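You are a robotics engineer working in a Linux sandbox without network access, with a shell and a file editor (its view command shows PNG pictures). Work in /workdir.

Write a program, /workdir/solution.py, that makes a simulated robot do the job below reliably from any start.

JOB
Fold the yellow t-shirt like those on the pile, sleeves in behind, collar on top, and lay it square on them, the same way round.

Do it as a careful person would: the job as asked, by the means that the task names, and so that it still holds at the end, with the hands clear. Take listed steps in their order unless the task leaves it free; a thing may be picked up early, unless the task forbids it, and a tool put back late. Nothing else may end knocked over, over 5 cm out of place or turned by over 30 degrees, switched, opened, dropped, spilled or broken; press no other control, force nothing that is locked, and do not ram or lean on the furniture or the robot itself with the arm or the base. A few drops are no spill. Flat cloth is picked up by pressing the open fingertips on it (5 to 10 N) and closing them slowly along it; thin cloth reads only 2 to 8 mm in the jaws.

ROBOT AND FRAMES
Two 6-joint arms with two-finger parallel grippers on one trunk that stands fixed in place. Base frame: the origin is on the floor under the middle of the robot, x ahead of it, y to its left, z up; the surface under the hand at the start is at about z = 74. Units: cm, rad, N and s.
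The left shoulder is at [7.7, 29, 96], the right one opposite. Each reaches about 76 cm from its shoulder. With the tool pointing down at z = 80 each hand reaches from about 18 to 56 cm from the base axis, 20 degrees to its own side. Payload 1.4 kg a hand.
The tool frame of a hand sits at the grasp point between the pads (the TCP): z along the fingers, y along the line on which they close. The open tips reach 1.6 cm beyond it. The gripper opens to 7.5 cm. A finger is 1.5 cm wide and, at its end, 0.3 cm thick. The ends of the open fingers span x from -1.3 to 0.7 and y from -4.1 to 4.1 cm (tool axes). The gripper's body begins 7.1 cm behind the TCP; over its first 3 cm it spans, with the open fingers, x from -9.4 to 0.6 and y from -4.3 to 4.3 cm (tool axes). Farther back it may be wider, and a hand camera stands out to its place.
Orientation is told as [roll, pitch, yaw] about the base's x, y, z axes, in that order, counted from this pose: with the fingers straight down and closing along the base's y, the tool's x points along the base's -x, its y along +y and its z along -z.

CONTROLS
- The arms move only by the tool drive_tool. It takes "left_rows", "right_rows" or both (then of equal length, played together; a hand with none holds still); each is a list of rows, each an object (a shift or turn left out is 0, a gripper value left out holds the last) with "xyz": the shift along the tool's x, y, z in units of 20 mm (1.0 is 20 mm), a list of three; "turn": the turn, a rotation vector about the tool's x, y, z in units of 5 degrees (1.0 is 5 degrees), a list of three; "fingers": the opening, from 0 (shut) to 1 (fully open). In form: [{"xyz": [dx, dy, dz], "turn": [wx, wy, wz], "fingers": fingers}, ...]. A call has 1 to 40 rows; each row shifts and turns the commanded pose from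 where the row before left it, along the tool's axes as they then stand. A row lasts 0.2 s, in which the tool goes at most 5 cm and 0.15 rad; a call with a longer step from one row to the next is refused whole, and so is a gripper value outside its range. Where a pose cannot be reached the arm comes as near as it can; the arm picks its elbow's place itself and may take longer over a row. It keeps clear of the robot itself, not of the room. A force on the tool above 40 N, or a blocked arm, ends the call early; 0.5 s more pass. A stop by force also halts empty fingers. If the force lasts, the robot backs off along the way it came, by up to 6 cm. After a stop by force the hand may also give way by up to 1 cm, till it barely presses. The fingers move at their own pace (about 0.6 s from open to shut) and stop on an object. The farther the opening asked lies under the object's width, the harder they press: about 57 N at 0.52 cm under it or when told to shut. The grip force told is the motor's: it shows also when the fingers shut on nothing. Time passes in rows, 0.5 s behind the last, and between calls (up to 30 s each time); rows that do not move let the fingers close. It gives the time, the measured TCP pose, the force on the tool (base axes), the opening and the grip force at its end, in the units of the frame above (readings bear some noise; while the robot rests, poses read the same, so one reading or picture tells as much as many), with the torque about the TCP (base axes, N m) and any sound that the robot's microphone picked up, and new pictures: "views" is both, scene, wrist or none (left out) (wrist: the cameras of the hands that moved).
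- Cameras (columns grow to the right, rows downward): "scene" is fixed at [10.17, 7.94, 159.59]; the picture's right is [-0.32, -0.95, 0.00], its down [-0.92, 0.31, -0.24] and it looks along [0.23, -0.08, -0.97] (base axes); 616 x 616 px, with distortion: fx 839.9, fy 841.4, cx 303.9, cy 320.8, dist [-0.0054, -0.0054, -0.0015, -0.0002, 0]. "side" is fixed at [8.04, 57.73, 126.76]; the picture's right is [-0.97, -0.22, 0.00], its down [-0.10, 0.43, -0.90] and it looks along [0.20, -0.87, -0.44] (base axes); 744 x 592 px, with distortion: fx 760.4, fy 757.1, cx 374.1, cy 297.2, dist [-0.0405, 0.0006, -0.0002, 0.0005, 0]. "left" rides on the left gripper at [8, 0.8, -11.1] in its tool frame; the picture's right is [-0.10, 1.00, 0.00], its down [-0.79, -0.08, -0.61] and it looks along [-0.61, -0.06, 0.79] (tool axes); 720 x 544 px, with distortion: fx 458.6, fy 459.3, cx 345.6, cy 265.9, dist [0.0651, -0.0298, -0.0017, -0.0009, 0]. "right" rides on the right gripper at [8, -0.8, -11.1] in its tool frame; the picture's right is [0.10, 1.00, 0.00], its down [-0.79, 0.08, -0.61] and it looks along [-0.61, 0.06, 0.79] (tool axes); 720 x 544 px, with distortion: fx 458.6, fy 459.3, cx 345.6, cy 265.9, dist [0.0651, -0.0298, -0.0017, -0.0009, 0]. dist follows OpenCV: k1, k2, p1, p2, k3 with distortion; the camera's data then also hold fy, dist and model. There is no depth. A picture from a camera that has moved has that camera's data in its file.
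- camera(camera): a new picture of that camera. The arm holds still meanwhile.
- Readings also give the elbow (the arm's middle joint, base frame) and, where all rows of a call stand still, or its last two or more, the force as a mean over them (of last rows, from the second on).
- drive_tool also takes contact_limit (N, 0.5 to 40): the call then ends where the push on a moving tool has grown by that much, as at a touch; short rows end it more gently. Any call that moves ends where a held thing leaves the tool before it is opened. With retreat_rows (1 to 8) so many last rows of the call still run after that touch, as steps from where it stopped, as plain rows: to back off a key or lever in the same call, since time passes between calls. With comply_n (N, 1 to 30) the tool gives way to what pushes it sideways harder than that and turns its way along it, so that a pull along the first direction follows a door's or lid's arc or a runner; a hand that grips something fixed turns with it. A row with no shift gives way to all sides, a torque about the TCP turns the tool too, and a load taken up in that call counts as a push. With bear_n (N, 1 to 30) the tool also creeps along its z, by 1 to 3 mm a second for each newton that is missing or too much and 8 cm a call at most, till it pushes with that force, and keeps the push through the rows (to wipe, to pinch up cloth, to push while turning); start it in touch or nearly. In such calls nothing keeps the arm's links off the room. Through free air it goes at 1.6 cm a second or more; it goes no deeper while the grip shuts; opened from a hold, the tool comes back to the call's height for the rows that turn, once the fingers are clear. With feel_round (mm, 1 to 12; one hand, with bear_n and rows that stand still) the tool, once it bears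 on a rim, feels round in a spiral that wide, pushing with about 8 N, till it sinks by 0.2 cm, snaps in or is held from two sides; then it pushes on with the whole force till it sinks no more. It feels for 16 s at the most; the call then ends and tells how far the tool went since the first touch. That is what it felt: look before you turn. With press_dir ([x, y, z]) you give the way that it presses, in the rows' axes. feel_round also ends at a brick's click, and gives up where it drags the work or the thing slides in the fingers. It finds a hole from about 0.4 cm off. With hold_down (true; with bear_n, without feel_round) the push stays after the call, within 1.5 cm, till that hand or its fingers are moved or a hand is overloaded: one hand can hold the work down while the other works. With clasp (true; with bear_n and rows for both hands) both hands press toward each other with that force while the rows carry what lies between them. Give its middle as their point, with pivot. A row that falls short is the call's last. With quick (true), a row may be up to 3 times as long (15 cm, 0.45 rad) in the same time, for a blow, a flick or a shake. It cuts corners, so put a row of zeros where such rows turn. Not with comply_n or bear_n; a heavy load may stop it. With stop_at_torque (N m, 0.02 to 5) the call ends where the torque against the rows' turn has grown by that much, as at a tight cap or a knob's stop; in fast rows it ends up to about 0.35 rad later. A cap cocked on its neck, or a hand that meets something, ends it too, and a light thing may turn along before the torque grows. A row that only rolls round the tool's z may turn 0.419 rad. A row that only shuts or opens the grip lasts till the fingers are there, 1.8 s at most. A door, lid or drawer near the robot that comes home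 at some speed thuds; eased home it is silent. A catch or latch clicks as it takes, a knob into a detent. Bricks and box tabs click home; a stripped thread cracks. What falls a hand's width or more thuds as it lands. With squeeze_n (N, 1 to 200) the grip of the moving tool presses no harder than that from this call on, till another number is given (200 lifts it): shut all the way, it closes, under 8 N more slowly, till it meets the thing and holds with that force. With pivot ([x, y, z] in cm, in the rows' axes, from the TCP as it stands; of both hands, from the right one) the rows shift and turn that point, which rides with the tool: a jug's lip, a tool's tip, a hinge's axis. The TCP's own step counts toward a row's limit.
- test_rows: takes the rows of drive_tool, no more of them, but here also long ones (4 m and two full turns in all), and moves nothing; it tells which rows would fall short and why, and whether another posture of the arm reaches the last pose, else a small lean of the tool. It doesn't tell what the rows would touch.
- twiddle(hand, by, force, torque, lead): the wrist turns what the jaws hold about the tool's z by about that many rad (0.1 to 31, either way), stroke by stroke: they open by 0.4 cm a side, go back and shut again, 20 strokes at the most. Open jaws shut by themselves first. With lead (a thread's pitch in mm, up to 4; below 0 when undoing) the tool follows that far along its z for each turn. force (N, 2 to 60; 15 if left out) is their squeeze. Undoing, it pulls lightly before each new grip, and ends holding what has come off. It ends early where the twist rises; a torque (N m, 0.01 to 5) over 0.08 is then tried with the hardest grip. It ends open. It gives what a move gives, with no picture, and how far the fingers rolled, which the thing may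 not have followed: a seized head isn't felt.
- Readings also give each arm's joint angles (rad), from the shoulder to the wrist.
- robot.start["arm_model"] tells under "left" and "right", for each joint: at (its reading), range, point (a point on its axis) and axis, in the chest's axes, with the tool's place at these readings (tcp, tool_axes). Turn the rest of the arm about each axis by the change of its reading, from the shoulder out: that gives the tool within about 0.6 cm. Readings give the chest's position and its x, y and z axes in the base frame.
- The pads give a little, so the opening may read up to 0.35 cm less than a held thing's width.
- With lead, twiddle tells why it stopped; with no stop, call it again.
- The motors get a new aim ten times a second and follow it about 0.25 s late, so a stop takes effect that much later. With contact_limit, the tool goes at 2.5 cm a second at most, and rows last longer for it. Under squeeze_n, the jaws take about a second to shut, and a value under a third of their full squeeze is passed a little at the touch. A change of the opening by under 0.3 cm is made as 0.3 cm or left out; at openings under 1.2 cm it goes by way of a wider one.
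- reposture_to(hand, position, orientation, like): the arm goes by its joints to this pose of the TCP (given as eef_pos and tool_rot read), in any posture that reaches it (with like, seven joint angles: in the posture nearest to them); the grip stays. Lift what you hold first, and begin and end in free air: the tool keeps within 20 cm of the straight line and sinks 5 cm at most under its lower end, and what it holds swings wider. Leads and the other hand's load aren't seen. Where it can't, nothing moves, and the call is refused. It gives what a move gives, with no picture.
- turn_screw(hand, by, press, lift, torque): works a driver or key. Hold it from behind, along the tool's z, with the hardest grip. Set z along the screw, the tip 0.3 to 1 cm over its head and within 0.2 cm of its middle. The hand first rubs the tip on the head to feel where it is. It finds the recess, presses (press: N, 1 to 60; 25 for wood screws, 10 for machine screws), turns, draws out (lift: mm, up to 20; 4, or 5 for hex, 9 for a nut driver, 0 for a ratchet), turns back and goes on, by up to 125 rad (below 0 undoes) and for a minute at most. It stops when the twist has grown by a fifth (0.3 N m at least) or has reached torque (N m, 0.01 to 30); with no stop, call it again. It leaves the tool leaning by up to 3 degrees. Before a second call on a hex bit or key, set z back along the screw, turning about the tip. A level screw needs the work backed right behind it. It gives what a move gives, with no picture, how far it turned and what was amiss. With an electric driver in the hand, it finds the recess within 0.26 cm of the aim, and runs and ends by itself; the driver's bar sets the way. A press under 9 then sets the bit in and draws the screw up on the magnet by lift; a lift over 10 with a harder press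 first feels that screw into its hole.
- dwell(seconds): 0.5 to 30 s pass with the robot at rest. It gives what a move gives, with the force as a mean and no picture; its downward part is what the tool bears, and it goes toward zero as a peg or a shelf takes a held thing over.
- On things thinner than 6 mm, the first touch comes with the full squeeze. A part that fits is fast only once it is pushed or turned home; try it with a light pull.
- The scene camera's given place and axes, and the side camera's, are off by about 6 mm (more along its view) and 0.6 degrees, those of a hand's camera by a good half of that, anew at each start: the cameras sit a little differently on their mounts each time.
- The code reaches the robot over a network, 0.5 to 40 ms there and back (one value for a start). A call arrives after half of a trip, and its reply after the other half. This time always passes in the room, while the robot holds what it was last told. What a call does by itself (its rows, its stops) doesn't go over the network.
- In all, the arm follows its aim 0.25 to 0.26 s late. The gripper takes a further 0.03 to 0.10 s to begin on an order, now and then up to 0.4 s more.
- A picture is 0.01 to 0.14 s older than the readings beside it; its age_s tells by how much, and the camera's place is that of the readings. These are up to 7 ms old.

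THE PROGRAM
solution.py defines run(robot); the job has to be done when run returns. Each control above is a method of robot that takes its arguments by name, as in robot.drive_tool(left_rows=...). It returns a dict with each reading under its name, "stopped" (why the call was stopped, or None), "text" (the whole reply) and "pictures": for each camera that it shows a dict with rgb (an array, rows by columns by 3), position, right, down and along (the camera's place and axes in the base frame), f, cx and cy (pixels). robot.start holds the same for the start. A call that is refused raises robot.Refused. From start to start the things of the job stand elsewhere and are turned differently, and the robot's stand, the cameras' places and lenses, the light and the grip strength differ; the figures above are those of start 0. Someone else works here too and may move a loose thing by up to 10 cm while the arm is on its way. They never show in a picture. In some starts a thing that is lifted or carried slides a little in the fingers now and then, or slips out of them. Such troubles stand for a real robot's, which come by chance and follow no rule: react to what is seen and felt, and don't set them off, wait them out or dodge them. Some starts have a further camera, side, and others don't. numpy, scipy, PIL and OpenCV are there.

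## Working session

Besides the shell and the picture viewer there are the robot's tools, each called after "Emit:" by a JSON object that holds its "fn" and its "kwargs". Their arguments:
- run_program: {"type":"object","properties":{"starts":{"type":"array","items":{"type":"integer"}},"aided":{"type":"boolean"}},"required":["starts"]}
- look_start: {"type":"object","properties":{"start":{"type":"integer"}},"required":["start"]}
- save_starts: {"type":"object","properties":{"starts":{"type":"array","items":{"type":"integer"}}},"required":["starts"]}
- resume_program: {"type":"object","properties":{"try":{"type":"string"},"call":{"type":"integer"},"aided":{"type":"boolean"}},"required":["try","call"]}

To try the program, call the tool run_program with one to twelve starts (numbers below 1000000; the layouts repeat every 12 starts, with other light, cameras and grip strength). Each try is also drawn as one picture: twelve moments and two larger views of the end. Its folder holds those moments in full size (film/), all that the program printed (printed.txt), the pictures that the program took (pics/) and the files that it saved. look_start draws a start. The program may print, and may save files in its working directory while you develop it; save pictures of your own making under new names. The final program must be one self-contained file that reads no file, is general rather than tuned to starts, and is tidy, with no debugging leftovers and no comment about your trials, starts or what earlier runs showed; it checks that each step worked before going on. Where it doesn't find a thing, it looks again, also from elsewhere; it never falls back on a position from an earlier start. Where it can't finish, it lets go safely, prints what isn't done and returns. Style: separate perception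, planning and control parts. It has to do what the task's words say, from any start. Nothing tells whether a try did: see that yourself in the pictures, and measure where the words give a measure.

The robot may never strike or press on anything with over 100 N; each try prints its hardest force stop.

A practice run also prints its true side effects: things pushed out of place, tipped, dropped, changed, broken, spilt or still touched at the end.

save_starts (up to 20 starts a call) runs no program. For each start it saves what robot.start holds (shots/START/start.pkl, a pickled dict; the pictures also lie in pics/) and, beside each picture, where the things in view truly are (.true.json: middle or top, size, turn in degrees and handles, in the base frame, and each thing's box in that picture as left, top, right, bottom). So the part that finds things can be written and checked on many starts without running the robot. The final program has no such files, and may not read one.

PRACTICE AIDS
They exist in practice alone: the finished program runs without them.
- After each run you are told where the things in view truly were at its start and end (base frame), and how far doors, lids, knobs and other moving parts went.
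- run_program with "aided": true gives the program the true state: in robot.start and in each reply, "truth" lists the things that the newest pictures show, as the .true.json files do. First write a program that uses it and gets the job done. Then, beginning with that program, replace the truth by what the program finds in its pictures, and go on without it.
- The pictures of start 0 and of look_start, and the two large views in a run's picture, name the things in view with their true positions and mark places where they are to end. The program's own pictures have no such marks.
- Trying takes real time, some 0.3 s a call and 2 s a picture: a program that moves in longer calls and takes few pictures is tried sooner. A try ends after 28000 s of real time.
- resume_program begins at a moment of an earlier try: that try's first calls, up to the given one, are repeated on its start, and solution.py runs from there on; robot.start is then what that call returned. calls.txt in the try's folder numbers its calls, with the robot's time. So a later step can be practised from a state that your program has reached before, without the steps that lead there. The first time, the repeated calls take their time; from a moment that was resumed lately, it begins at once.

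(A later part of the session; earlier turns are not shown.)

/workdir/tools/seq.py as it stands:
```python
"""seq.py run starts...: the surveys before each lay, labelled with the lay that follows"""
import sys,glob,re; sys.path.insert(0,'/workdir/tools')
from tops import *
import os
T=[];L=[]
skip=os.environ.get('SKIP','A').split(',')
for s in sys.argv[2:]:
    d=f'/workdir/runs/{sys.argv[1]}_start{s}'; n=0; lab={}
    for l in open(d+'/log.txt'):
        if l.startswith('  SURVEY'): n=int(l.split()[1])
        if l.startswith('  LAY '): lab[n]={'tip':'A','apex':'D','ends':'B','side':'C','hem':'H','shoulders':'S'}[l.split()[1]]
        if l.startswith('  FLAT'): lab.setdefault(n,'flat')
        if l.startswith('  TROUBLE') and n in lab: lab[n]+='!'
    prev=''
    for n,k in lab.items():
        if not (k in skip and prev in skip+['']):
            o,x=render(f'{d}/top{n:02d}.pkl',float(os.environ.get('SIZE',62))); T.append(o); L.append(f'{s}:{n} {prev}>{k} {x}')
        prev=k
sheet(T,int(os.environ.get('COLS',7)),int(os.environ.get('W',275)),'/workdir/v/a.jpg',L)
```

```bash
cd /workdir && cat src/g_skills.py && cat src/f_control.py
```

```text
# ======================================================================================
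# Control: looking
# ======================================================================================

class Eyes:
    """Moves the cameras to where they can see, and hands their views to perception."""

    AREA = Grid((8, -62), (92, 76), 0.15)
    STEEP = (0.0, -0.3, 0.0)
    FILL_POSTURES = (STEEP, (1.2, -0.1, 0.25), (-1.2, -0.1, -0.25), STEEP)
    STACK_POSTURES = FILL_POSTURES[:3] + ((0.6, 0.35, 0.0), (-0.6, 0.35, 0.0))
    SCAN = (((36, -36), (-0.5, -0.2, 0)), ((58, -12), (0, 0, 0)), ((36, 38), (0.5, -0.2, 0)), ((58, 24), (0, 0, 0)))
    CALIBRATION_POSTURES = ((-1.4, 0.0, 0.3, 42), (-0.7, 0.5, -0.3, 28), (0.0, -0.2, 0.0, 42),
                            (0.7, 0.5, 0.3, 28), (1.4, 0.0, -0.3, 42))

    def __init__(self, arms, room):
        self.arms, self.room, self.planner = arms, room, arms.planner

    def rise(self, hand):
        tip = self.arms.told[hand][0]
        return Goal(np.r_[tip[:2], max(tip[2], TABLE_Z + TRAVEL)], fingers=1.0)

    def park(self, hands=HANDS):
        """Takes hands aside, out of the scene camera's and each other's way."""
        goals = {hand: Goal(np.array([28.0, 44 * SIDE[hand], TABLE_Z + 26]), yaw=-0.6 * SIDE[hand]) for hand in hands}
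        goals = {hand: [self.rise(hand), goal] for hand, goal in goals.items()
                 if length(goal.tip - self.arms.told[hand][0]) > 2}
        try:
            if goals:
                self.arms.move(goals)
        except NoWay:
            for hand in sorted(goals, key=lambda hand: -SIDE[hand] * self.arms.tip(hand)[1]):
                try:
                    self.arms.move({hand: goals[hand]})
                except NoWay:
                    self.arms.go_home(hand)
                    self.arms.move({hand: goals[hand][-1]})

    def look(self, hand, target, distance=40.0, posture=STEEP):
        self.park([OTHER[hand]])
        goal = self.planner.viewpoint(hand, target, distance, posture, self.arms.told[OTHER[hand]])
        self.arms.move({hand: [self.rise(hand), goal]})
        self.arms.settle([hand])
        return self.arms.view(hand)

    def nearer_hand(self, point):
        return min(HANDS, key=lambda hand: self.planner.arms[hand].distance(point))

    def look_around(self, targets):
        """Views of targets (place, height, distance, posture) that can be had; they add to the map of the room."""
        views = []
        for place, height, distance, posture in targets:
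            try:
                views.append(self.look(self.nearer_hand(place), above(place, height), distance, posture))
            except Trouble:
                log("  skipped a view")  # DEV
                continue
            self.room.add(views[-1])
        self.room.update()
        return views

    def scan_table(self):
        return self.look_around((place, 0, 48, posture) for place, posture in self.SCAN)

    def survey(self, height=0.6):
        """The whole shirt from above."""
        self.park()
        top = TopView(self.AREA, height).add(self.arms.view("scene"))
        if self.AREA.area(top.shirt_mask()) < 20:
            for view in self.scan_table():
                top.add(view)
        for posture in self.FILL_POSTURES:
            spots = top.blind_spots()
            if not spots:
                break
            view = self.look(self.nearer_hand(spots[0]), above(spots[0], 0), posture=posture)
            shift, agreement = top.offset(view, spots[0], 14, 3.0)
            log("  fill", spots[0], shift, round(agreement, 2))  # DEV
            if agreement > 0.2:
                view.position = view.position + np.r_[shift, 0]
            top.add(view)
        top.finish()
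        dump(self.arms, top)  # DEV
        return top

    def survey_stack(self, colour, near):
        """The top shirt of the pile from above."""
        views = []
        for posture in self.STACK_POSTURES:
            if len(views) < 3:
                views += self.look_around([(near, 5, 48, posture)])
        if len(views) < 2:
            raise Trouble("there is no view of the pile")
        top = top_of_stack(views, colour, near)
        for posture in self.FILL_POSTURES[:2]:
            for view in self.look_around((spot, top.height, 42, posture) for spot in top.blind_spots()[:1]):
                top.add(view).finish()
        dump(self.arms, top)  # DEV
        return top

    def calibrate(self, centre):
        """Views the shirt from many sides, to learn the cameras' and the joints' errors and the table's extent."""
        self.park()
        views = [self.arms.view("scene")]
        for hand in HANDS:
            for *posture, distance in self.CALIBRATION_POSTURES:
                try:
                    views.append(self.look(hand, above(centre, 2), distance, posture))
                except Trouble:
                    log("  skipped a view")  # DEV
                    continue
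        used = self.arms.calibration.fit(views, centre)
        log("  used", "".join(name[0] for name in used), {k: np.r_[np.degrees(e[:6]), e[6:9]] if len(e) > 6 else np.r_[np.degrees(e[:3]), e[3:]] for k, e in self.arms.calibration.errors.items()})  # DEV
        self.arms.recalibrate()
        self.room.seen[:] = False
        for view in views:
            self.room.add(view)
        self.room.update()
        return views


# ======================================================================================
# Control: handling cloth
# ======================================================================================

@dataclass
class Hold:
    """How a hand stood as it took hold, against the grasp's frame."""
    ahead: float
    yaw: float
    lean: np.ndarray
    outward: float


class Hands:
    """Takes, carries and lays cloth."""

    HOVER = 4.5
    EMPTY = 0.06         # jaws that read less hold nothing
    FIRM = 0.14          # a hold that reads less would slip

    def __init__(self, arms, eyes):
        self.arms, self.eyes, self.planner = arms, eyes, arms.planner
        self.held = {}       # a Hold for each hand that holds cloth
        self.gap = 0.0       # between the hands
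        self.tried = {}      # the pinches last asked for

    def aim(self, top, pinches):
        """Brings the hands over their pinches; returns the pinches as close views correct them."""
        axes, cost = self.planner.pinch_axes(pinches)
        log("  pinch", {h: (p.place, np.degrees(wrap(yaw_and_lean(axes[h])[0] - heading(p.outward) + np.pi / 2) % np.pi + np.pi / 2).round() % 180 - 90, np.degrees(yaw_and_lean(axes[h])[1]).round()) for h, p in pinches.items()}, round(cost, 2))  # DEV
        mark([p.place for p in pinches.values()])  # DEV
        self.eyes.park([hand for hand in HANDS if hand not in pinches])
        self.arms.move_freely({hand: [self.eyes.rise(hand), Goal(above(pinch.middle, pinch.floor + TRAVEL), fingers=pinch.opening / JAW),
                                      Goal(above(pinch.middle, pinch.height + self.HOVER), axes[hand])]
                               for hand, pinch in pinches.items()})
        self.arms.settle(pinches)
        corrected = {}
        for hand, pinch in pinches.items():
            view = self.arms.view(hand)
            shift, agreement = top.offset(view, pinch.place, 8, 2.5)
            steepness = unit(view.position - above(pinch.place, 0))[2]
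            log("  close", hand, shift, round(agreement, 2))  # DEV
            corrected[hand] = replace(pinch, place=pinch.place - shift * steepness ** 3 * np.clip(4 * agreement - 0.8, 0, 1))
        return corrected

    def pinch(self, hand, pinch, patience=4):
        """From just above the cloth: presses the open fingertips on it and closes them along it."""
        closing = unit(self.arms.told[hand][1][:2, 1])
        sweep = -closing * np.sign(closing @ pinch.outward) * pinch.opening / 2
        skid = 1.5 * self.arms.told[hand][1][:2, 2]       # of leaning fingers, as they are pressed down
        self.arms.shift({hand: above(pinch.place - sweep - skid, pinch.height + 2.2) - self.arms.tip(hand)}, speed=0.8,
                        fingers={hand: pinch.opening / JAW})
        tip, axes = self.arms.told[hand]
        creep = np.interp(self.planner.arms[hand].distance(tip), (28, 40), (0.17, 0.32))      # in a row; less near the shoulder
        wait = [(tip, axes, None)] * min(34, math.ceil(patience + (tip[2] - TABLE_Z - pinch.floor) / creep))
        sinking = math.sin(pinch.scoop) * pinch.opening / 2 + 0.1       # keeps the outer finger down as it closes
        shut = [(tip + np.r_[sweep, -sinking] * part, axes, pinch.opening / JAW * (1 - part)) for part in np.linspace(0.2, 1, 5)]
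        self.arms.play({hand: wait + shut}, bear_n=6.0, press_dir=(axes.T @ -UP).tolist())

    def take(self, top, grasp, frame=None, tension=0.0, firm=FIRM):
        """Makes the grasp's pinches; one that takes too little is made again, deeper.

        From then on the hands move with the frame, which is the grasp's own if none is given, and tension farther apart."""
        frame, self.tried = frame or grasp.frame, grasp.pinches
        if grasp.cost > 3 * AWKWARD:
            raise Trouble("no hold on the shirt is within reach")
        for hand, pinch in self.aim(top, grasp.pinches).items():
            yaw, lean = yaw_and_lean(self.arms.told[hand][1])
            self.held[hand] = Hold(frame.to_local(grasp.pinches[hand].place)[0], yaw - frame.turn,
                                   frame.to_local(frame.origin + lean), heading(pinch.outward) - frame.turn)
            for attempt in range(3):
                deeper = replace(pinch, place=pinch.place - 0.7 * attempt * pinch.outward,
                                 opening=min(pinch.opening + 0.9 * attempt, JAW))
                self.pinch(hand, deeper, 4 + 3 * attempt)
                if self.arms.opening(hand) >= firm:
                    break
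                log("  weak", hand, self.arms.opening(hand))  # DEV
                self.open([hand])
                self.arms.shift({hand: 2.5 * UP})
            else:
                self.release()
                raise Missed("a pinch took no hold")
        self.gap = np.ptp([frame.to_local(pinch.place)[1] for pinch in grasp.pinches.values()]) + tension
        log("  HELD", [self.arms.opening(hand) for hand in self.held], round(self.gap, 1))  # DEV

    def move(self, goals, speed):
        self.arms.move(goals, speed)
        if min(self.arms.opening(hand) for hand in self.held) < self.EMPTY:
            raise Trouble("the shirt slipped out of the fingers")

    def goal(self, hand, lane, ahead, height):
        """Two hands go side by side across the lane, and turn with it."""
        return Goal(above(lane.to_table((ahead, SIDE[hand] * self.gap / 2)), height),
                    yaw=self.held[hand].yaw + lane.turn if len(self.held) > 1 else None)

    def carry(self, stations, speed):
        """Takes hanging cloth through stations (lane, so far ahead, so high)."""
        self.move({hand: [self.goal(hand, *station) for station in stations] for hand in self.held}, speed)

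    def fold_along(self, lane, path):
        """As the held edge turns over, each hand's yaw goes over into its mirror image, so the corners stay flat."""
        def goal(hand, ahead, height, turned):
            plain = self.goal(hand, lane, ahead + self.held[hand].ahead * (1 - 2 * turned), height)
            return replace(plain, yaw=plain.yaw - turned * wrap(2 * self.held[hand].yaw + np.pi),
                           lean=-0.15 * lane.axis if turned > 0.6 else None)
        self.move({hand: [goal(hand, *point) for point in path] for hand in HANDS}, 2.5)

    def bear(self, stations, speed):
        """Takes a packet through stations (lane, so far ahead, so high, pitch); the hands keep their lean besides."""
        def goal(hand, lane, ahead, height, pitch):
            return replace(self.goal(hand, lane, ahead, height),
                           lean=lane.to_table(self.held[hand].lean + (pitch, 0)) - lane.origin)
        self.move({hand: [goal(hand, *station) for station in stations] for hand in HANDS}, speed)

    def stretch(self, widest):
        """Draws the hands apart till the cloth holds them back, then gives a little."""
        while True:
            line = self.arms.told["left"][0] - self.arms.told["right"][0]
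            shifts = {hand: 0.6 * SIDE[hand] * unit(line) for hand in HANDS}
            if length(line) > widest or length(line) - length(self.arms.tip("left") - self.arms.tip("right")) > 0.9 \
                    or any(self.planner.violation(hand, tip + shifts[hand], axes, 0.3) > 0.3
                           for hand, (tip, axes) in self.arms.told.items()):
                break
            self.arms.shift(shifts)
        log("  GAP", round(self.gap, 1), round(length(line), 1))  # DEV
        self.gap = length(line) - 1.2

    def carry_along(self, lay, stations, speed):
        """Carries the cloth through the stations of a lay, which is shortened where it is out of reach."""
        for part in (1.0, 0.9):
            with suppress(NoWay):
                return self.carry(stations(lay.shortened(part).path), speed)
            log("  SHORTER", part)  # DEV
        return self.carry(stations(lay.shortened(0.8).path), speed)

    def lift(self, lay, start, lane):
        """Lifts the held cloth from the frame start to the far end of the lane; two hands pull it taut there."""
        def stations(path):
            far_end = Frame(lane.to_table((path[0][0], 0)), lane.turn)
            return [(start.toward(far_end, part), 0, max(rise * path[0][1], lifted * (1 - part ** 2)))
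                    for part, rise in ((0, 0.15), (0.25, 0.55), (0.6, 0.9), (1, 1))]

        lifted = min(self.arms.told[hand][0][2] for hand in self.held) - TABLE_Z
        for hold in self.held.values():
            hold.yaw += flip_twist(hold.outward)
        self.carry_along(lay, stations, 3.5)
        if len(self.held) > 1:
            self.stretch(lay.widest)

    def lay(self, lay, lane):
        """Lays the hanging cloth along the lane and lets go."""
        self.carry_along(lay, lambda path: [(lane, *point) for point in path], 3.0)
        self.release(away_from=lane.to_table(lay.cover.mean(0)))

    def turn_over(self, stations, outward):
        """Takes one hand through stations (tip, turn) with the fingers pointing outward, and lets go."""
        (hand,) = self.held
        yaw = yaw_and_lean(self.arms.told[hand][1])[0]
        self.move({hand: [Goal(tip, yaw=yaw + turn, lean=0.6 * outward) for tip, turn in stations]}, 2.0)
        self.release(away_from=self.arms.told[hand][0][:2] + outward, sweep=3.2)

    def open(self, hands):
        self.arms.shift({hand: np.zeros(3) for hand in hands},
                        fingers={hand: max(2.5, self.arms.opening(hand)) / JAW for hand in hands})

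    def release(self, hands=HANDS, away_from=None, sweep=3.5):
        """Lets go. The open fingers then sweep so far away from that place, which smooths the pinched edge."""
        hands = [hand for hand in hands if self.held.pop(hand, None) is not None]
        if not hands:
            return
        self.open(hands)
        goals = {}
        for hand in hands:
            tip, axes = self.arms.told[hand]
            end = tip + 0.4 * UP
            if away_from is not None:
                end[:2] += sweep * unit(tip[:2] - away_from)
                end[0] = max(end[0], min(tip[0], NEAREST))
                if self.planner.room.off_pile(end) < min(4.0, self.planner.room.off_pile(tip)):
                    end = tip + 0.4 * UP
            yaw, lean = yaw_and_lean(axes)
            goals[hand] = [Goal(end, yaw=yaw, lean=lean), Goal(end + 6 * UP, yaw=yaw)]
        try:
            self.arms.move(goals, 1.5)
        except NoWay:
            self.arms.shift({hand: 6 * UP for hand in hands})


# ======================================================================================
# Control: the arms
# ======================================================================================

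class Arms:
    """Drives the two arms by fingertip poses and keeps track of what they were last told."""

    MAX_ROWS = 40

    def __init__(self, robot, planner, calibration):
        self.robot, self.planner, self.calibration = robot, planner, calibration
        self.reading = dict(robot.start)
        self.home = {hand: robot.start[hand + "_joint angles"] for hand in HANDS}
        self.sent = {hand: self.read_pose(hand) for hand in HANDS}      # in the robot's own figures
        self.told = {}                                                  # the same, corrected
        self.recalibrate()

    def recalibrate(self, hands=HANDS):
        self.told.update({hand: self.calibration.true_pose(hand, *self.sent[hand]) for hand in hands})

    def read_pose(self, hand):
        """Fingertip position and tool axes as read."""
        axes = Rotation.from_euler("xyz", self.reading[hand + "_tool_rot"]).as_matrix() @ FINGERS_DOWN
        return np.array(self.reading[hand + "_eef_pos"]) + fingertip(axes), axes

    def pose(self, hand):
        return self.calibration.true_pose(hand, *self.read_pose(hand))

    def tip(self, hand):
        return self.pose(hand)[0]

    def opening(self, hand):
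        return self.reading[hand + "_gripper_width"]

    def force(self, hand):
        return np.array(self.reading[hand + "_wrist_force"])

    def rows(self, hand, track):
        """Rows that follow a track, and the pose that they end in as the robot counts."""
        tip, axes = self.sent[hand]
        rows = []
        for *pose, fingers in track:
            next_tip, next_axes = self.calibration.read_pose(hand, *pose)
            next_tip = self.planner.arms[hand].drawn_in(next_tip, next_axes)
            shift = axes.T @ ((next_tip - fingertip(next_axes)) - (tip - fingertip(axes)))
            rows.append({"xyz": (shift / 2).round(4).tolist(),
                         "turn": (rotation_vector(axes.T @ next_axes) / math.radians(5)).round(4).tolist()})
            if fingers is not None:
                rows[-1]["fingers"] = float(fingers)
            tip, axes = next_tip, next_axes
        return rows, (tip, axes)

    def play(self, tracks, **options):
        """Plays tracks (hand: a tip, axes and fingers for each row)."""
        count = len(next(iter(tracks.values())))
        for first in range(0, count, self.MAX_ROWS):
            rows = {hand: self.rows(hand, track[first:first + self.MAX_ROWS]) for hand, track in tracks.items()}
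            reply = self.robot.drive_tool(**{hand + "_rows": rows[hand][0] for hand in rows}, **options)
            self.reading.update(reply)
            stopped = reply["stopped"] or self.shortfall(reply)
            for hand, (_, end) in rows.items():
                self.sent[hand] = self.read_pose(hand) if stopped else self.without_drift(hand, *end)
                if "bear_n" in options:
                    self.sent[hand][0][2] = self.read_pose(hand)[0][2]
            self.recalibrate(rows)
            trace(self, reply, rows)  # DEV
            if stopped:
                raise Trouble("a move ended early: " + stopped)

    @staticmethod
    def shortfall(reply):
        """What the robot says of poses that it missed by more than a little."""
        for text in (text for key, text in reply.items() if "out of reach" in key):
            misses = re.findall(r"short by ([\d.]+) cm and ([\d.]+) rad", text)
            if not misses or any(float(shift) > 0.6 or float(turn) > 0.08 for shift, turn in misses):
                return text
        return None

    def without_drift(self, hand, sent_tip, sent_axes):
        """In free air the tool rests near its command; what lies beyond that is an error in our books."""
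        if length(self.force(hand)) > 6.0:
            return sent_tip, sent_axes
        tip, axes = self.read_pose(hand)
        shift, turn = tip - sent_tip, rotation_vector(axes @ sent_axes.T)
        return (sent_tip + unit(shift) * max(0.0, length(shift) - 0.7),
                rotation(unit(turn) * max(0.0, length(turn) - 0.035)) @ sent_axes)

    def in_reach(self, tracks):
        count = len(next(iter(tracks.values())))
        picks = np.unique(np.linspace(count - 1, 0, self.MAX_ROWS).round().astype(int))
        rows = {hand + "_rows": self.rows(hand, [track[i] for i in picks])[0] for hand, track in tracks.items()}
        verdict = self.robot.test_rows(**rows)["text"]
        if "fall short" in verdict: log("  TEST", verdict[:200])  # DEV
        return "fall short" not in verdict

    def move(self, goals, speed=4.0):
        """Moves through goals (hand: Goal or list of them) at so many cm a row; widens the margins where need be."""
        goals = {hand: list(way) if isinstance(way, (list, tuple)) else [way] for hand, way in goals.items()}
        for caution in (0.0, 1.2, 2.5):
            self.planner.caution = caution
            tracks, violation = self.planner.plan(self.told, goals, speed)
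            self.planner.caution = 0.0
            if violation > 0.15: log("  violation", round(violation, 2))  # DEV
            if violation < 1.6 + caution and self.in_reach(tracks):
                return self.play(tracks)
        raise NoWay("no safe way for the arms")

    def move_freely(self, goals):
        """Moves empty hands: together, or where they would cross, one after the other."""
        with suppress(NoWay):
            return self.move(goals)
        for first in goals if len(goals) > 1 else ():
            tracks, violation = self.planner.plan(self.told, {first: goals[first]}, 4.0)
            then = {**self.told, first: tracks[first][-1][:2]}
            log("  IN TURN", first, round(violation, 2), round(self.planner.plan(then, {OTHER[first]: goals[OTHER[first]]}, 4.0)[1], 2))  # DEV
            if max(violation, self.planner.plan(then, {OTHER[first]: goals[OTHER[first]]}, 4.0)[1]) < 1.6:
                self.move({first: goals[first]})
                return self.move({OTHER[first]: goals[OTHER[first]]})
        raise NoWay("no safe way for the arms")

    def shift(self, shifts, speed=2.0, fingers=None):
        """Moves hands straight by shifts (hand: vector) without turning them."""
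        count = max(1, math.ceil(max(length(np.asarray(shift, float)) for shift in shifts.values()) / speed))
        self.play({hand: [(self.told[hand][0] + np.asarray(shift) * i / count, self.told[hand][1], fingers and fingers[hand])
                          for i in range(1, count + 1)] for hand, shift in shifts.items()})

    def settle(self, hands):
        self.shift({hand: np.zeros(3) for hand in hands})

    def go_home(self, hand):
        """Lets the robot find its own way back to the start's posture, from one that the planner cannot leave."""
        with suppress(Trouble):
            self.shift({hand: UP * max(0.0, TABLE_Z + TRAVEL + 5 - self.tip(hand)[2])})
        log("  GO HOME", hand)  # DEV
        self.reading.update(self.robot.reposture_to(hand=hand, position=[31.0, 30.0 * SIDE[hand], TABLE_Z + 24],
                                                    orientation=[0.0, 0.0, 0.0], like=list(self.home[hand])))
        self.sent[hand] = self.read_pose(hand)
        self.recalibrate([hand])

    def view(self, camera):
        reply = self.robot.camera(camera=camera)
        self.reading["truth"] = reply.get("truth", [])  # DEV
        return self.calibration.apply(View(camera, reply["pictures"][camera],
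                                           self.read_pose(camera) if camera in HANDS else None))
```

```bash
cd /workdir && sed -i "s/'tip':'A',/'tip':'A','corner':'K',/" tools/brief.py tools/seq.py && grep -c corner tools/brief.py tools/seq.py && cat dev/fake.py && ls shots | tr '\n' ' ' && L=700 python3 tools/brief.py 105
```

```text
tools/brief.py:1
tools/seq.py:1
"""A stand-in robot that only follows rows, to catch errors before a run."""
import sys,os,pickle,json,glob,numpy as np,time
from scipy.spatial.transform import Rotation as R
FD=np.diag([-1.,1,-1])
class Fake:
    class Refused(Exception): pass
    def __init__(s,n):
        s.start=pickle.load(open(f'/workdir/shots/{n}/start.pkl','rb')); s.r={k:v for k,v in s.start.items() if k not in('pictures','arm_model')}
        d=json.load(open(f'/workdir/shots/{n}/pics/000_scene.true.json')); s.start['truth']=s.r['truth']=d if isinstance(d,list) else d['things']; s.r['stopped']=None
        s.p0={h:s.pose(h) for h in('left','right')}
        from cam import Cam; import cv2
        s.world=None
        for k in ('side','left','right','scene'):
            im=Cam(s.start['pictures'][k]).ortho(74,0,100,-70,70,0.1); hsv=cv2.cvtColor(im,cv2.COLOR_RGB2HSV); ok=(hsv[...,1]>45)&(hsv[...,2]>30)
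            if s.world is None: s.world=im*0+np.uint8([75,100,85]); s.world[850:]=50; s.world[:150]=150
            s.world[ok]=im[ok]
    def pose(s,h): return np.array(s.r[h+'_eef_pos']),R.from_euler('xyz',s.r[h+'_tool_rot']).as_matrix()@FD
    def drive_tool(s,**k):
        s.r['stopped']=None
        for h in('left','right'):
            p,a=s.pose(h)
            for row in k.get(h+'_rows',[]):
                assert np.linalg.norm(row['xyz'])*2<=5*(3 if k.get('quick') else 1) and np.linalg.norm(row['turn'])*0.0873<=0.15*(3 if k.get('quick') else 1),row
                p=p+a@np.array(row['xyz'])*2; a=a@R.from_rotvec(np.radians(5)*np.array(row['turn'])).as_matrix()
                if 'fingers' in row: s.r[h+'_gripper_width']=max(0.3,7.5*row['fingers'])
                if 'contact_limit' in k and ((p+1.6*a[:,2])[2]<74.1 or len(k)>2 and np.linalg.norm(p-s.pose('left' if h=='right' else 'right')[0])>25): s.r['stopped']='as much as was asked'; break
            if 'bear_n' in k and h+'_rows' in k: p[2]=74.2-1.6*a[2,2]
            s.r[h+'_eef_pos']=p.tolist(); s.r[h+'_tool_rot']=R.from_matrix(a@FD).as_euler('xyz').tolist()
        s.r['time_s']=round(s.r['time_s']+0.5+0.2*max(len(k.get(h+'_rows',[])) for h in('left','right')),1)
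        return dict(s.r)
    def test_rows(s,**k): return {'text':'every row is in reach'}
    def camera(s,camera):
        from cam import Cam; import cv2
        pic=dict(s.start['pictures'][camera])
        if camera in s.p0:
            (p0,a0),(p,a)=s.p0[camera],s.pose(camera); T=a@a0.T
            pic['position']=p+T@(pic['position']-p0)
            for k in('right','down','along'): pic[k]=T@pic[k]
        c=Cam(pic); h,w=c.rgb.shape[:2]; uv=np.stack(np.meshgrid(np.arange(w),np.arange(h)),-1).astype(float); P=c.onplane(uv,74)
        pic['rgb']=cv2.remap(s.world,((70-P[...,1])/.1).astype(np.float32),((100-P[...,0])/.1).astype(np.float32),cv2.INTER_LINEAR)
        return {'pictures':{camera:pic},'truth':s.r['truth']}
if __name__=='__main__':
    sys.path[:0]=['/workdir','/workdir/dev']; n=int(sys.argv[1]); d=f'/tmp/fake_start{n}'; os.system(f'rm -rf {d}; mkdir {d}'); os.chdir(d)
    import solution; t=time.time(); solution.run(Fake(n)); print('done',time.time()-t)
0 1 10 11 12 13 14 15 16 17 18 19 2 20 21 22 23 24 25 26 27 28 29 3 30 31 32 33 34 35 36 37 38 39 4 40 41 42 43 44 45 46 47 48 49 5 50 51 52 53 54 55 56 57 58 59 6 7 8 9 48: AABS@136[1.15@164]DS@188[0.57@211]S@211[0.25@234]ff half@262 P@282 FIN size [18.7 18.6] h8.5 fill 0.95 stray 0.3 [-0.1  0. ] 1.0 edges 0.5 [-0.2  0.5] |t512.6 cpu 57 real 1998
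49: AABCH<< !no safe way for the arms! CS@208[1.10@233]S@233[0.27@257]fff~~~ !a pinch took no hold! f~ half@325 P@344 !the shirt is not folded neatly! AABDHC~CDAABCD |t1103.9 cpu 127 real 3541
50: AABCCHS@236[0.42@269]ff half@307 P@327 FIN size [17.2 17.9] h9.0 fill 0.92 stray 0.3 [-0.8  0.8] 4.0 edges 2.2 [ 0.4 -0.3] |t549.4 cpu 66 real 1997
51: AABDDS@198<<[1.26@224]S@224[0.58@248]S@248[0.28@271]ff~f half@317 P@337 FIN size [18.4 19.6] h9.0 fill 0.88 stray 0.5 [-1.1 -0.3] 11.0 edges 3.3 [0.4 2.2]AAS@415~ !a move ended early: stopped in row 26 (l! BHD !no safe way for the arms! DAABCC |t1148.6 cpu 126 real 3876
52: AABCHS@224[0.29@264]ffff~~~ !a pinch took no hold!  half@338 P@358 FIN size [19.7 17.7] h8.5 fill 0.91 stray 0.2 [-0.9 -0.6] 10.0 edges 2.8 [1.3 0.5]AABDCS@547[0.20@581]fff half@651 P@675 FIN size [19.6 18.1] h8.5 fill 0.94 stray 0.7 [-0.3 -0.3] 3.0 edges 1.0 [-0.3  2. ] |t1090.0 cpu 119 real 3213
53: AABDC~S@208[0.25@240]ff half@278 P@302 FIN size [18.5 17.6] h8.5 fill 0.93 stray 0.2 [-1.2 -0.5] 0.0 edges 1.5 [-0.1  2.5] |t511.9 cpu 60 real 1947
54: AAB~~S@157 !a move ended early: stopped in row 23 (r! AABS@255[0.74@290]S@290[0.52@313]fff~ half@369 P@389 FIN size [21.3 18.3] h8.5 fill 0.84 stray 0.7 [-2.2 -0. ] 4.0 edges 4.1 [1.7 2.3]AABS@507[0.47@535]fff~ half@591 P@611 FIN size [18.3 19.6] h8.5 fill 0.88 stray 0.6 [ 0.1 -0.3] 2.0 edges 1.5 [0.1 1.8] |t1014.2 cpu 106 real 3121
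55: AABCCDDAABS@297[0.60@320]S@320[0.30@344]ffff half@400 P@420 FIN size [19.4 18.8] h8.5 fill 0.88 stray 0.2 [-0.7  0.8] 5.0 edges 2.0 [1. 1.] |t737.8 cpu 79 real 2484
56: AABS@137[0.92@161]S@161[0.23@184]fff~f half@244 P@264 FIN size [18.7 18.9] h8.5 fill 0.96 stray 0.6 [-0.1  0.5] 4.0 edges 1.5 [-0.3 -0. ] |t465.1 cpu 51 real 1717
57: AABS@138[1.51@179]H~ !a move ended early: stopped in row 22 (r! CDCDAABDDC~~~ !a pinch took no hold! AABCS@611[1.31@652]S@652[1.09@675]S@675 |t1101.0 cpu 121 real 3413
58: AABD<AABS@264[0.91@302]S@302[0.69@329]S@329[0.27@368]fff~~~ !a pinch took no hold! f~~ff~ half@532 P@556 !the shirt is not folded neatly! AABS@642[0.53@669]S@669[0.33@709]ff |t1119.4 cpu 118 real 3325
59: AAB<DHCCD<AABCCDDCCH~ !a move ended early: stopped in row 10 (r! AAB<C<CD |t1145.5 cpu 151 real 3653
```

```bash
cd /workdir && cat src/c2_shirt.py && cat dev/replay.py && cat dev/devtools.py
```

```text
# ======================================================================================
# Perception: how the shirt lies
# ======================================================================================

def resample(polygon, count):
    closed = np.vstack([polygon, polygon[:1]])
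    along = np.r_[0, np.cumsum(length(np.diff(closed, axis=0)))]
    steps = np.linspace(0, along[-1], count, endpoint=False)
    return np.stack([np.interp(steps, along, coordinate) for coordinate in closed.T], -1)


class Shirt:
    """The flat t-shirt, from its middle: so far toward the collar, so far to the side."""

    HEM, ARMPIT, CUFF, SHOULDER, COLLAR = np.array([(-19, 14.1), (2, 14.1), (7.5, 22.4), (14.4, 12.9), (18.7, 5.1)])
    HALF = np.array([HEM, ARMPIT, (0.6, 17.5), CUFF, SHOULDER, (17.6, 6.0), COLLAR, (17.7, 2.0)])
    OUTLINE = np.vstack([HALF, HALF[::-1] * [1, -1]])
    CHEST = np.array([8.0, 0.0])       # where the print is
    NECK = np.array([17.7, 0.0])
    GRID = Grid.around((0, 0), 65, 0.25)
    DEPTH = GRID.depth(GRID.fill(OUTLINE))
    EDGE = resample(OUTLINE, 110)

    @staticmethod
    def near_sleeve(points):
        return (points[:, 0] > -5) & (np.abs(points[:, 1]) > 10)


@dataclass
class Layout(Frame):
    """The shirt's pose on the table, and its folds in their order.

    A fold is a line in the shirt's frame: the heading of its normal, and its distance from the shirt's middle."""
    folds: np.ndarray
    misfit: float = 0.0
    face: int = 1            # of the part before the folds: 1 up, -1 down

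    @staticmethod
    def beyond(fold, points):
        return points @ direction(fold[0]) - fold[1]

    def place(self, points):
        """Where points of the shirt lie on the table."""
        for fold in self.folds:
            points = points - 2 * np.maximum(self.beyond(fold, points), 0)[..., None] * direction(fold[0])
        return self.to_table(points)

    def depth(self, points):
        """How far inside the folded shirt's outline points on the table lie."""
        def inside(local, folds):
            if not len(folds):
                return Shirt.GRID.sample(Shirt.DEPTH, local)
            beyond = self.beyond(folds[-1], local)
            mirrored = local - 2 * beyond[..., None] * direction(folds[-1][0])
            return np.minimum(np.maximum(inside(local, folds[:-1]), inside(mirrored, folds[:-1])), -beyond)
        return inside(self.to_local(points), self.folds)

    def exposed(self, point):
        """Whether that point of the shirt is clear of the parts that a fold brings over or under it."""
        depths = [Shirt.GRID.sample(Shirt.DEPTH, point - 2 * self.beyond(fold, point) * direction(fold[0]))
                  for fold in self.folds if abs(self.beyond(fold, point)) > 4]
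        return all(depth < -1 for depth in depths)

    def fitted(self, top, sleeves=True):
        """The nearest layout that matches the outline in a top view; the sleeves may be left out of account."""
        def layout(values):
            return Layout(values[:2], values[2], values[3:].reshape(-1, 2))

        def misses(values):
            trial = layout(values)
            return np.r_[trial.depth(seen), np.minimum(top.grid.sample(top.depth, trial.place(own)), 0)]

        seen, own = top.edge, Shirt.EDGE
        if not sleeves:
            seen, own = seen[~Shirt.near_sleeve(self.to_local(seen))], own[~Shirt.near_sleeve(own)]
        first = np.r_[self.origin, self.turn, np.ravel(self.folds)]
        scale = np.r_[1, 1, 0.05, np.tile([0.05, 1], len(self.folds))]
        result = optimize.least_squares(misses, first, x_scale=scale, loss="soft_l1", f_scale=0.7, max_nfev=25)
        found = layout(result.x)
        found.misfit = math.sqrt(2 * result.cost / len(seen))
        turned_over = sum(self.beyond(fold, Shirt.CHEST) > 0 for fold in found.folds)
        found.face = (1 if top.print_at is not None else -1) * (-1) ** turned_over
        return found


@dataclass
class Yoke(Frame):
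    """The pose of the shirt's upper part, where collar and shoulders lie open and form a piece of the outline."""
    misfit: float = 0.0
    face: int = 1            # 1 up, -1 down

    BAND = Grid((13.0, -11.25), (21.0, 12.0), 0.75).points().reshape(-1, 2)
    BAND = BAND[np.abs(Shirt.GRID.sample(Shirt.DEPTH, BAND)) < 1.2]
    DEPTH = Shirt.GRID.sample(Shirt.DEPTH, BAND)
    WEIGHT = np.where(np.abs(BAND[:, 1]) < 8, 1.0, 0.5)

    def place(self, points):
        return self.to_table(points)

    def exposed(self, point):
        return True

    @classmethod
    def misses(cls, top, frame):
        seen = np.clip(top.grid.sample(top.depth, frame.to_table(cls.BAND)), -2.5, 2.5)
        return (seen - cls.DEPTH) * cls.WEIGHT

    @classmethod
    def near(cls, top, neck, turn):
        """The best fit near that place and heading of the neck."""
        def frame(values):
            return Frame(values[:2] - Shirt.NECK[0] * direction(values[2]), values[2])

        fit = optimize.least_squares(lambda values: cls.misses(top, frame(values)), np.r_[neck, turn],
                                     x_scale=(1, 1, 0.1), loss="soft_l1", f_scale=0.3, max_nfev=20)
        yoke = cls(frame(fit.x).origin, fit.x[2], math.sqrt(2 * fit.cost / len(cls.BAND)), -1)
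        if top.print_at is not None:
            yoke.face = 1
            yoke.misfit += 0.12 * max(0.0, length(yoke.to_table(Shirt.CHEST) - top.print_at) - 2.0)
        return yoke

    @classmethod
    def best(cls, top):
        necks = resample(top.outline, 220)
        turns = heading(np.roll(necks, -11, 0) - np.roll(necks, 11, 0)) - np.pi / 2
        origins = necks - Shirt.NECK[0] * direction(turns)
        rough = np.abs(cls.misses(top, Frame(origins[:, None], turns[:, None]))).mean(-1)
        if top.print_at is not None:
            rough += 0.15 * np.maximum(length(origins + Shirt.CHEST[0] * direction(turns) - top.print_at) - 2, 0)
        return min((cls.near(top, necks[pick], turns[pick]) for pick in rough.argsort()[:8]), key=lambda yoke: yoke.misfit)


class Recogniser:
    """Explains the shirt's outline as that of a shirt that lies flat or is folded over once."""

    PATCH = Grid((-33, -33), (33, 33), 1.0)
    TURNS = np.radians(np.arange(0, 360, 10))

    def __init__(self):
        self.folds = [np.zeros((0, 2))] + [np.array([[angle, offset]]) for offset in (1.5, 5, 8.5, 12, 15.5)
                                           for angle in np.radians(np.arange(0, 360, 15))]
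        points, self.centres, shapes = self.PATCH.points().reshape(-1, 2), [], []
        for folds in self.folds:
            layout = Layout(np.zeros(2), 0.0, folds)
            self.centres.append(points[layout.depth(points) > 0].mean(0))
            shapes.append(layout.depth(points + self.centres[-1]) > 0)
        self.shapes = np.array(shapes, np.float32)

    def recognise(self, top):
        """The shirt's layout and its yoke; None for what cannot be made out. A small bundle has to fit the better."""
        layout, yoke = self.layout(top) if top.area > 670 else None, Yoke.best(top)
        log("  SEEN", layout and (show(layout), layout.face), show(yoke), round(yoke.misfit, 2), yoke.face)  # DEV
        if layout and layout.misfit > (1.15 if top.area > 900 else 0.75):
            layout = None
        agreed = layout and length(layout.place(Shirt.NECK) - yoke.place(Shirt.NECK)) < 2.5
        limit = (0.4 if top.area > 520 else 0.23) if yoke.face > 0 else 0.33 if agreed else 0.2
        return layout, yoke if yoke.misfit < limit else None

    def layout(self, top):
        points = self.PATCH.points().reshape(-1, 2)
        frames = [np.array([direction(turn), left_of(direction(turn))]) for turn in self.TURNS]
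        seen = np.array([top.grid.read(top.cloth, top.centre + points @ frame) for frame in frames], np.float32)
        common = seen @ self.shapes.T
        overlap = common / (seen.sum(1)[:, None] + self.shapes.sum(1) - common)
        picks = [np.unravel_index(index, overlap.shape) for index in (-overlap).argsort(None)[:14]]
        picks.append((overlap[:, 0].argmax(), 0))
        layouts = [Layout(top.centre - self.centres[j] @ frames[i], self.TURNS[i], self.folds[j]).fitted(top)
                   for i, j in picks]
        return min(layouts, key=lambda layout: layout.misfit + 0.1 * len(layout.folds) + self.stray_print(layout, top))

    @staticmethod
    def stray_print(layout, top):
        """A penalty where the print shows far from the chest."""
        if top.print_at is None:
            return 0.0
        return 0.1 * max(0.0, length(layout.place(Shirt.CHEST) - top.print_at) - 5)
"""replay.py run start first last: the planner on stored surveys with the stand-in robot"""
import sys,os,glob,pickle,numpy as np; sys.path[:0]=['/workdir','/workdir/dev']
run,n,first,last=sys.argv[1],int(sys.argv[2]),int(sys.argv[3]),int(sys.argv[4])
d=f'/tmp/fake_start{n}'; os.system(f'rm -rf {d}; mkdir {d}'); os.chdir(d)
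import solution as S, fake, devtools
def load(f):
    d=pickle.load(open(f,'rb')); g=S.Grid(d['low'],d['low']+np.array(d['classes'].shape)*d['step'],d['step']); t=S.TopView(g,d['height']); t.classes=d['classes']; t.pattern=d['pattern'].astype(np.float32); return t.finish()
R=f'/workdir/runs/{run}_start{n}'; job=S.Job(fake.Fake(n%60)); st=[pickle.load(open(f,'rb')) for f in sorted(glob.glob(R+'/state0*.pkl'))]
logl=open(R+'/log.txt').read().split('\n'); call=0
for l in logl:
    if l.startswith('STEP'): call=int(l.split()[5])
    if l.strip().startswith(f'SURVEY {first} '): break
s=[x for x in st if x['call']==call][0]; G=vars(S)
job.room.seen=s['seen']; job.room.pile=devtools._unpack(s['pile'],G); job.room.update()
for k in devtools.KEYS:
    if k in s: setattr(job,k,devtools._unpack(s[k],G))
k=[first]
def survey(*a):
    if k[0]>last: sys.exit()
    job.eyes.park(); k[0]+=1; print('--- top',k[0]-1); return load(R+f'/top{k[0]-1:02d}.pkl')
job.eyes.survey=job.eyes.survey_stack=survey; S.TopView.offset=lambda *a:(np.zeros(2),0.0)
step=getattr(job,s['step'])
while step:
    try: step=step()
    except S.Trouble as e: print('TROUBLE',e); job.let_go(); step=job.spread
import json,glob,time,os,pickle,numpy as np,cv2
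from scipy.spatial.transform import Rotation as _R
np.set_printoptions(precision=1,suppress=True,linewidth=250,legacy='1.25')
_log=None; _t=[time.time()]; T0=time.time(); N=[0]
def log(*a):
    global _log
    if not os.getcwd().startswith('/workdir/runs'): return print(*a)
    if _log is None: _log=open('log.txt','a')
    print(*a,file=_log,flush=True)
def truth(arms,name='yellow'):
    for t in arms.reading.get('truth',[]):
        if name in t['name']: return t
def tlog(arms):
    y=truth(arms)
    if y: log('  T',y['own_corners'],y['neck'],y['lies_open'],y['top_z']); return np.array(y['own_corners']),np.array(y['neck'])
def trace(arms,reply,hands):
    H=('left','right')
    with open('cmd.jsonl','a') as f: f.write(json.dumps({'t':arms.reading['time_s'],'p':{h:arms.read_pose(h)[0].tolist() for h in H},'sent':{h:[arms.sent[h][0].tolist(),arms.sent[h][1].tolist()] for h in H}})+'\n')
    o=f"t={reply['time_s']} ({time.time()-_t[0]:.0f}s)"; _t[0]=time.time()
    for h in hands:
        p,R=arms.pose(h); c,C=arms.told[h]
        o+=f" {h[0]}:{p} e{p-c} {np.degrees(np.linalg.norm(_R.from_matrix(R@C.T).as_rotvec())):.1f}d F{arms.force(h).round(0)} w{arms.opening(h)}"
    ex={k[:150]:str(v)[:100] for k,v in reply.items() if k not in arms.robot.start and k not in('pictures','truth','text') and not any(w in k for w in('allow','mean','stop'))}
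    log(o.replace('  ',' '),(reply['stopped'] or '')[:80].replace('the force on the tool changed by as much as was asked','touch'),ex or '')
def dump(arms,top):
    N[0]+=1; tlog(arms)
    cl=top.cloth
    if not cl.any(): return
    c=np.argwhere(cl); lo=np.maximum(c.min(0)-60,0); hi=c.max(0)+60; sl=(slice(lo[0],hi[0]),slice(lo[1],hi[1]))
    pickle.dump(dict(low=top.grid.place(lo),step=top.grid.step,height=top.height,classes=top.classes[sl],pattern=top.pattern[sl].astype(np.float16),colours=top.colours[sl],truth=arms.reading.get('truth'),t=arms.reading['time_s']),open(f'top{N[0]:02d}.pkl','wb'))
    log('  SURVEY',N[0],'area',round(top.grid.area(cl)),'t',arms.reading['time_s'],'cpu',round(time.process_time()),'real',round(time.time()-T0))
def mark(points):
    f=f'top{N[0]:02d}.pkl'
    if os.path.exists(f): d=pickle.load(open(f,'rb')); d['marks']=points; pickle.dump(d,open(f,'wb'))
def save_state(**k): pickle.dump(k,open('state.pkl','wb'))
def resume(arms):
    H=('left','right'); found=None
    if arms.reading['time_s']>0:
        best=9
        for f in sorted(glob.glob(f'/workdir/runs/*_start{start_no()}/cmd.jsonl')):
            for l in open(f):
                e=json.loads(l)
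                if 'sent' in e and abs(e['t']-arms.reading['time_s'])<20:
                    d=max(np.abs(np.array(e['p'][h])-arms.read_pose(h)[0]).max() for h in H)+0.01*abs(e['t']-arms.reading['time_s'])
                    if d<=best: best=d; arms.sent={h:(np.array(e['sent'][h][0]),np.array(e['sent'][h][1])) for h in H}; found=f
        log('match',round(best,2))
        log('resumed',found)
        st=pickle.load(open(os.path.dirname(found)+'/state.pkl','rb')); pickle.dump(st,open('state.pkl','wb'))
        if len(st['errors']['left'])==12: st['errors']=pickle.load(open(f'/workdir/dev/err{start_no()}.pkl','rb'))
        arms.calibration.adopt(st['errors']); arms.recalibrate()
        return st
def start_of(robot):
    return robot.start if 'arm_model' in robot.start else pickle.load(open(f'/workdir/shots/{start_no() if start_no()<60 else 0}/start.pkl','rb'))
def start_no(): return int(os.getcwd().split('start')[-1].split('_')[0])
def overlay(view,pts,name,marks=()):
    im=view.rgb[...,::-1].copy()
    for p in view.project(pts):
        if abs(p).max()<2000: cv2.circle(im,tuple(int(x) for x in p),1,(255,0,255),-1)
    for m in marks: cv2.drawMarker(im,tuple(int(x) for x in view.project(np.asarray(m))),(255,255,0),cv2.MARKER_CROSS,14,1)
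    cv2.imwrite(name,im)
def show(f):
    o=f'({f.origin[0]:.1f},{f.origin[1]:.1f},{np.degrees(f.turn)%360:.0f})'
    if hasattr(f,'folds'): o+=' folds'+str([(round(np.degrees(a)%360),round(float(d),1)) for a,d in f.folds])+f' misfit {f.misfit:.2f}'
    if hasattr(f,'size'): o+=f' size {f.size} h{f.height} fill {f.filled:.2f} stray {f.stray:.1f}'
    return o
def _pack(x): return (type(x).__name__,dict(x.__dict__)) if hasattr(x,'origin') else x
def _unpack(x,G): return G[x[0]](**x[1]) if isinstance(x,tuple) else x
KEYS=('lane','lays','flaps','expected','hem','refusals'); CFG={'stop':(),'max_t':1e9,'steps':99}
def calls():
    return CFG.get('calls',0)
def checkpoint(job,step):
    t=job.arms.reading['time_s']; log('STEP',step.__name__,'t',t,'call',calls())
    st=dict(step=step.__name__,errors=job.arms.calibration.errors,seen=job.room.seen,pile=_pack(job.room.pile),sent=job.arms.sent,t=t,call=calls(),
            p={h:job.arms.read_pose(h)[0] for h in('left','right')},**{k:_pack(getattr(job,k)) for k in KEYS})
    pickle.dump(st,open(f'state{calls():04d}.pkl','wb')); CFG['steps']-=1
    return step.__name__ in CFG['stop'] or t>CFG['max_t'] or CFG['steps']<0
def restore(job):
    A=job.arms; t=A.reading['time_s']
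    class Counting:
        def __init__(s,r): s.r=r
        def __getattr__(s,k):
            f=getattr(s.r,k)
            if not callable(f) or k=='Refused': return f
            def g(**kw): CFG['calls']=calls()+1; return f(**kw)
            return g
    A.robot=Counting(A.robot)
    if t==0: return None
    best=(9,)
    for f in sorted(glob.glob(f'/workdir/runs/*_start{start_no()}/state0*.pkl')):
        s=pickle.load(open(f,'rb')); d=max(np.abs(s['p'][h]-A.read_pose(h)[0]).max() for h in s['p'])+0.1*abs(s['t']-t)
        if d<best[0]-1e-6: best=(d,f,s)
    d,f,s=best; log('resumed',f,round(d,2)); G=type(job).__init__.__globals__; CFG['calls']=s['call']
    A.sent={h:(v[0]+A.read_pose(h)[0]-s['p'][h],v[1]) for h,v in s['sent'].items()}; A.calibration.adopt(s['errors']); A.recalibrate(); job.room.seen=s['seen']; job.room.pile=_unpack(s['pile'],G); job.room.update()
    for k in KEYS:
        if k in s: setattr(job,k,_unpack(s[k],G))
    return getattr(job,{'fold_side':'fold_sides'}.get(s['step'],s['step']))
def variant(first): return int(os.path.basename(os.getcwd())[:3])-first
def start_of(robot):
    if 'arm_model' in robot.start:
        if os.getcwd().startswith('/workdir/runs'): pickle.dump({k:v for k,v in robot.start.items() if k in('arm_model','chest position')},open(f'/workdir/dev/models/{start_no()}.pkl','wb'))
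        return robot.start
    return pickle.load(open(f'/workdir/dev/models/{start_no()}.pkl','rb'))

def snap(arms):
    if not CFG.get('snap'): return
    for c in CFG['snap']:
        try: arms.robot.camera(camera=c)
        except Exception as e: pass

def widths(o):
    return ' '.join('/'.join(f"{(s*o[np.abs(o[:,0]-x)<1.5,1]).max():.1f}" if (np.abs(o[:,0]-x)<1.5).any() else '-' for s in(1,-1)) for x in(13,7,1,-5,-11,-17))
```

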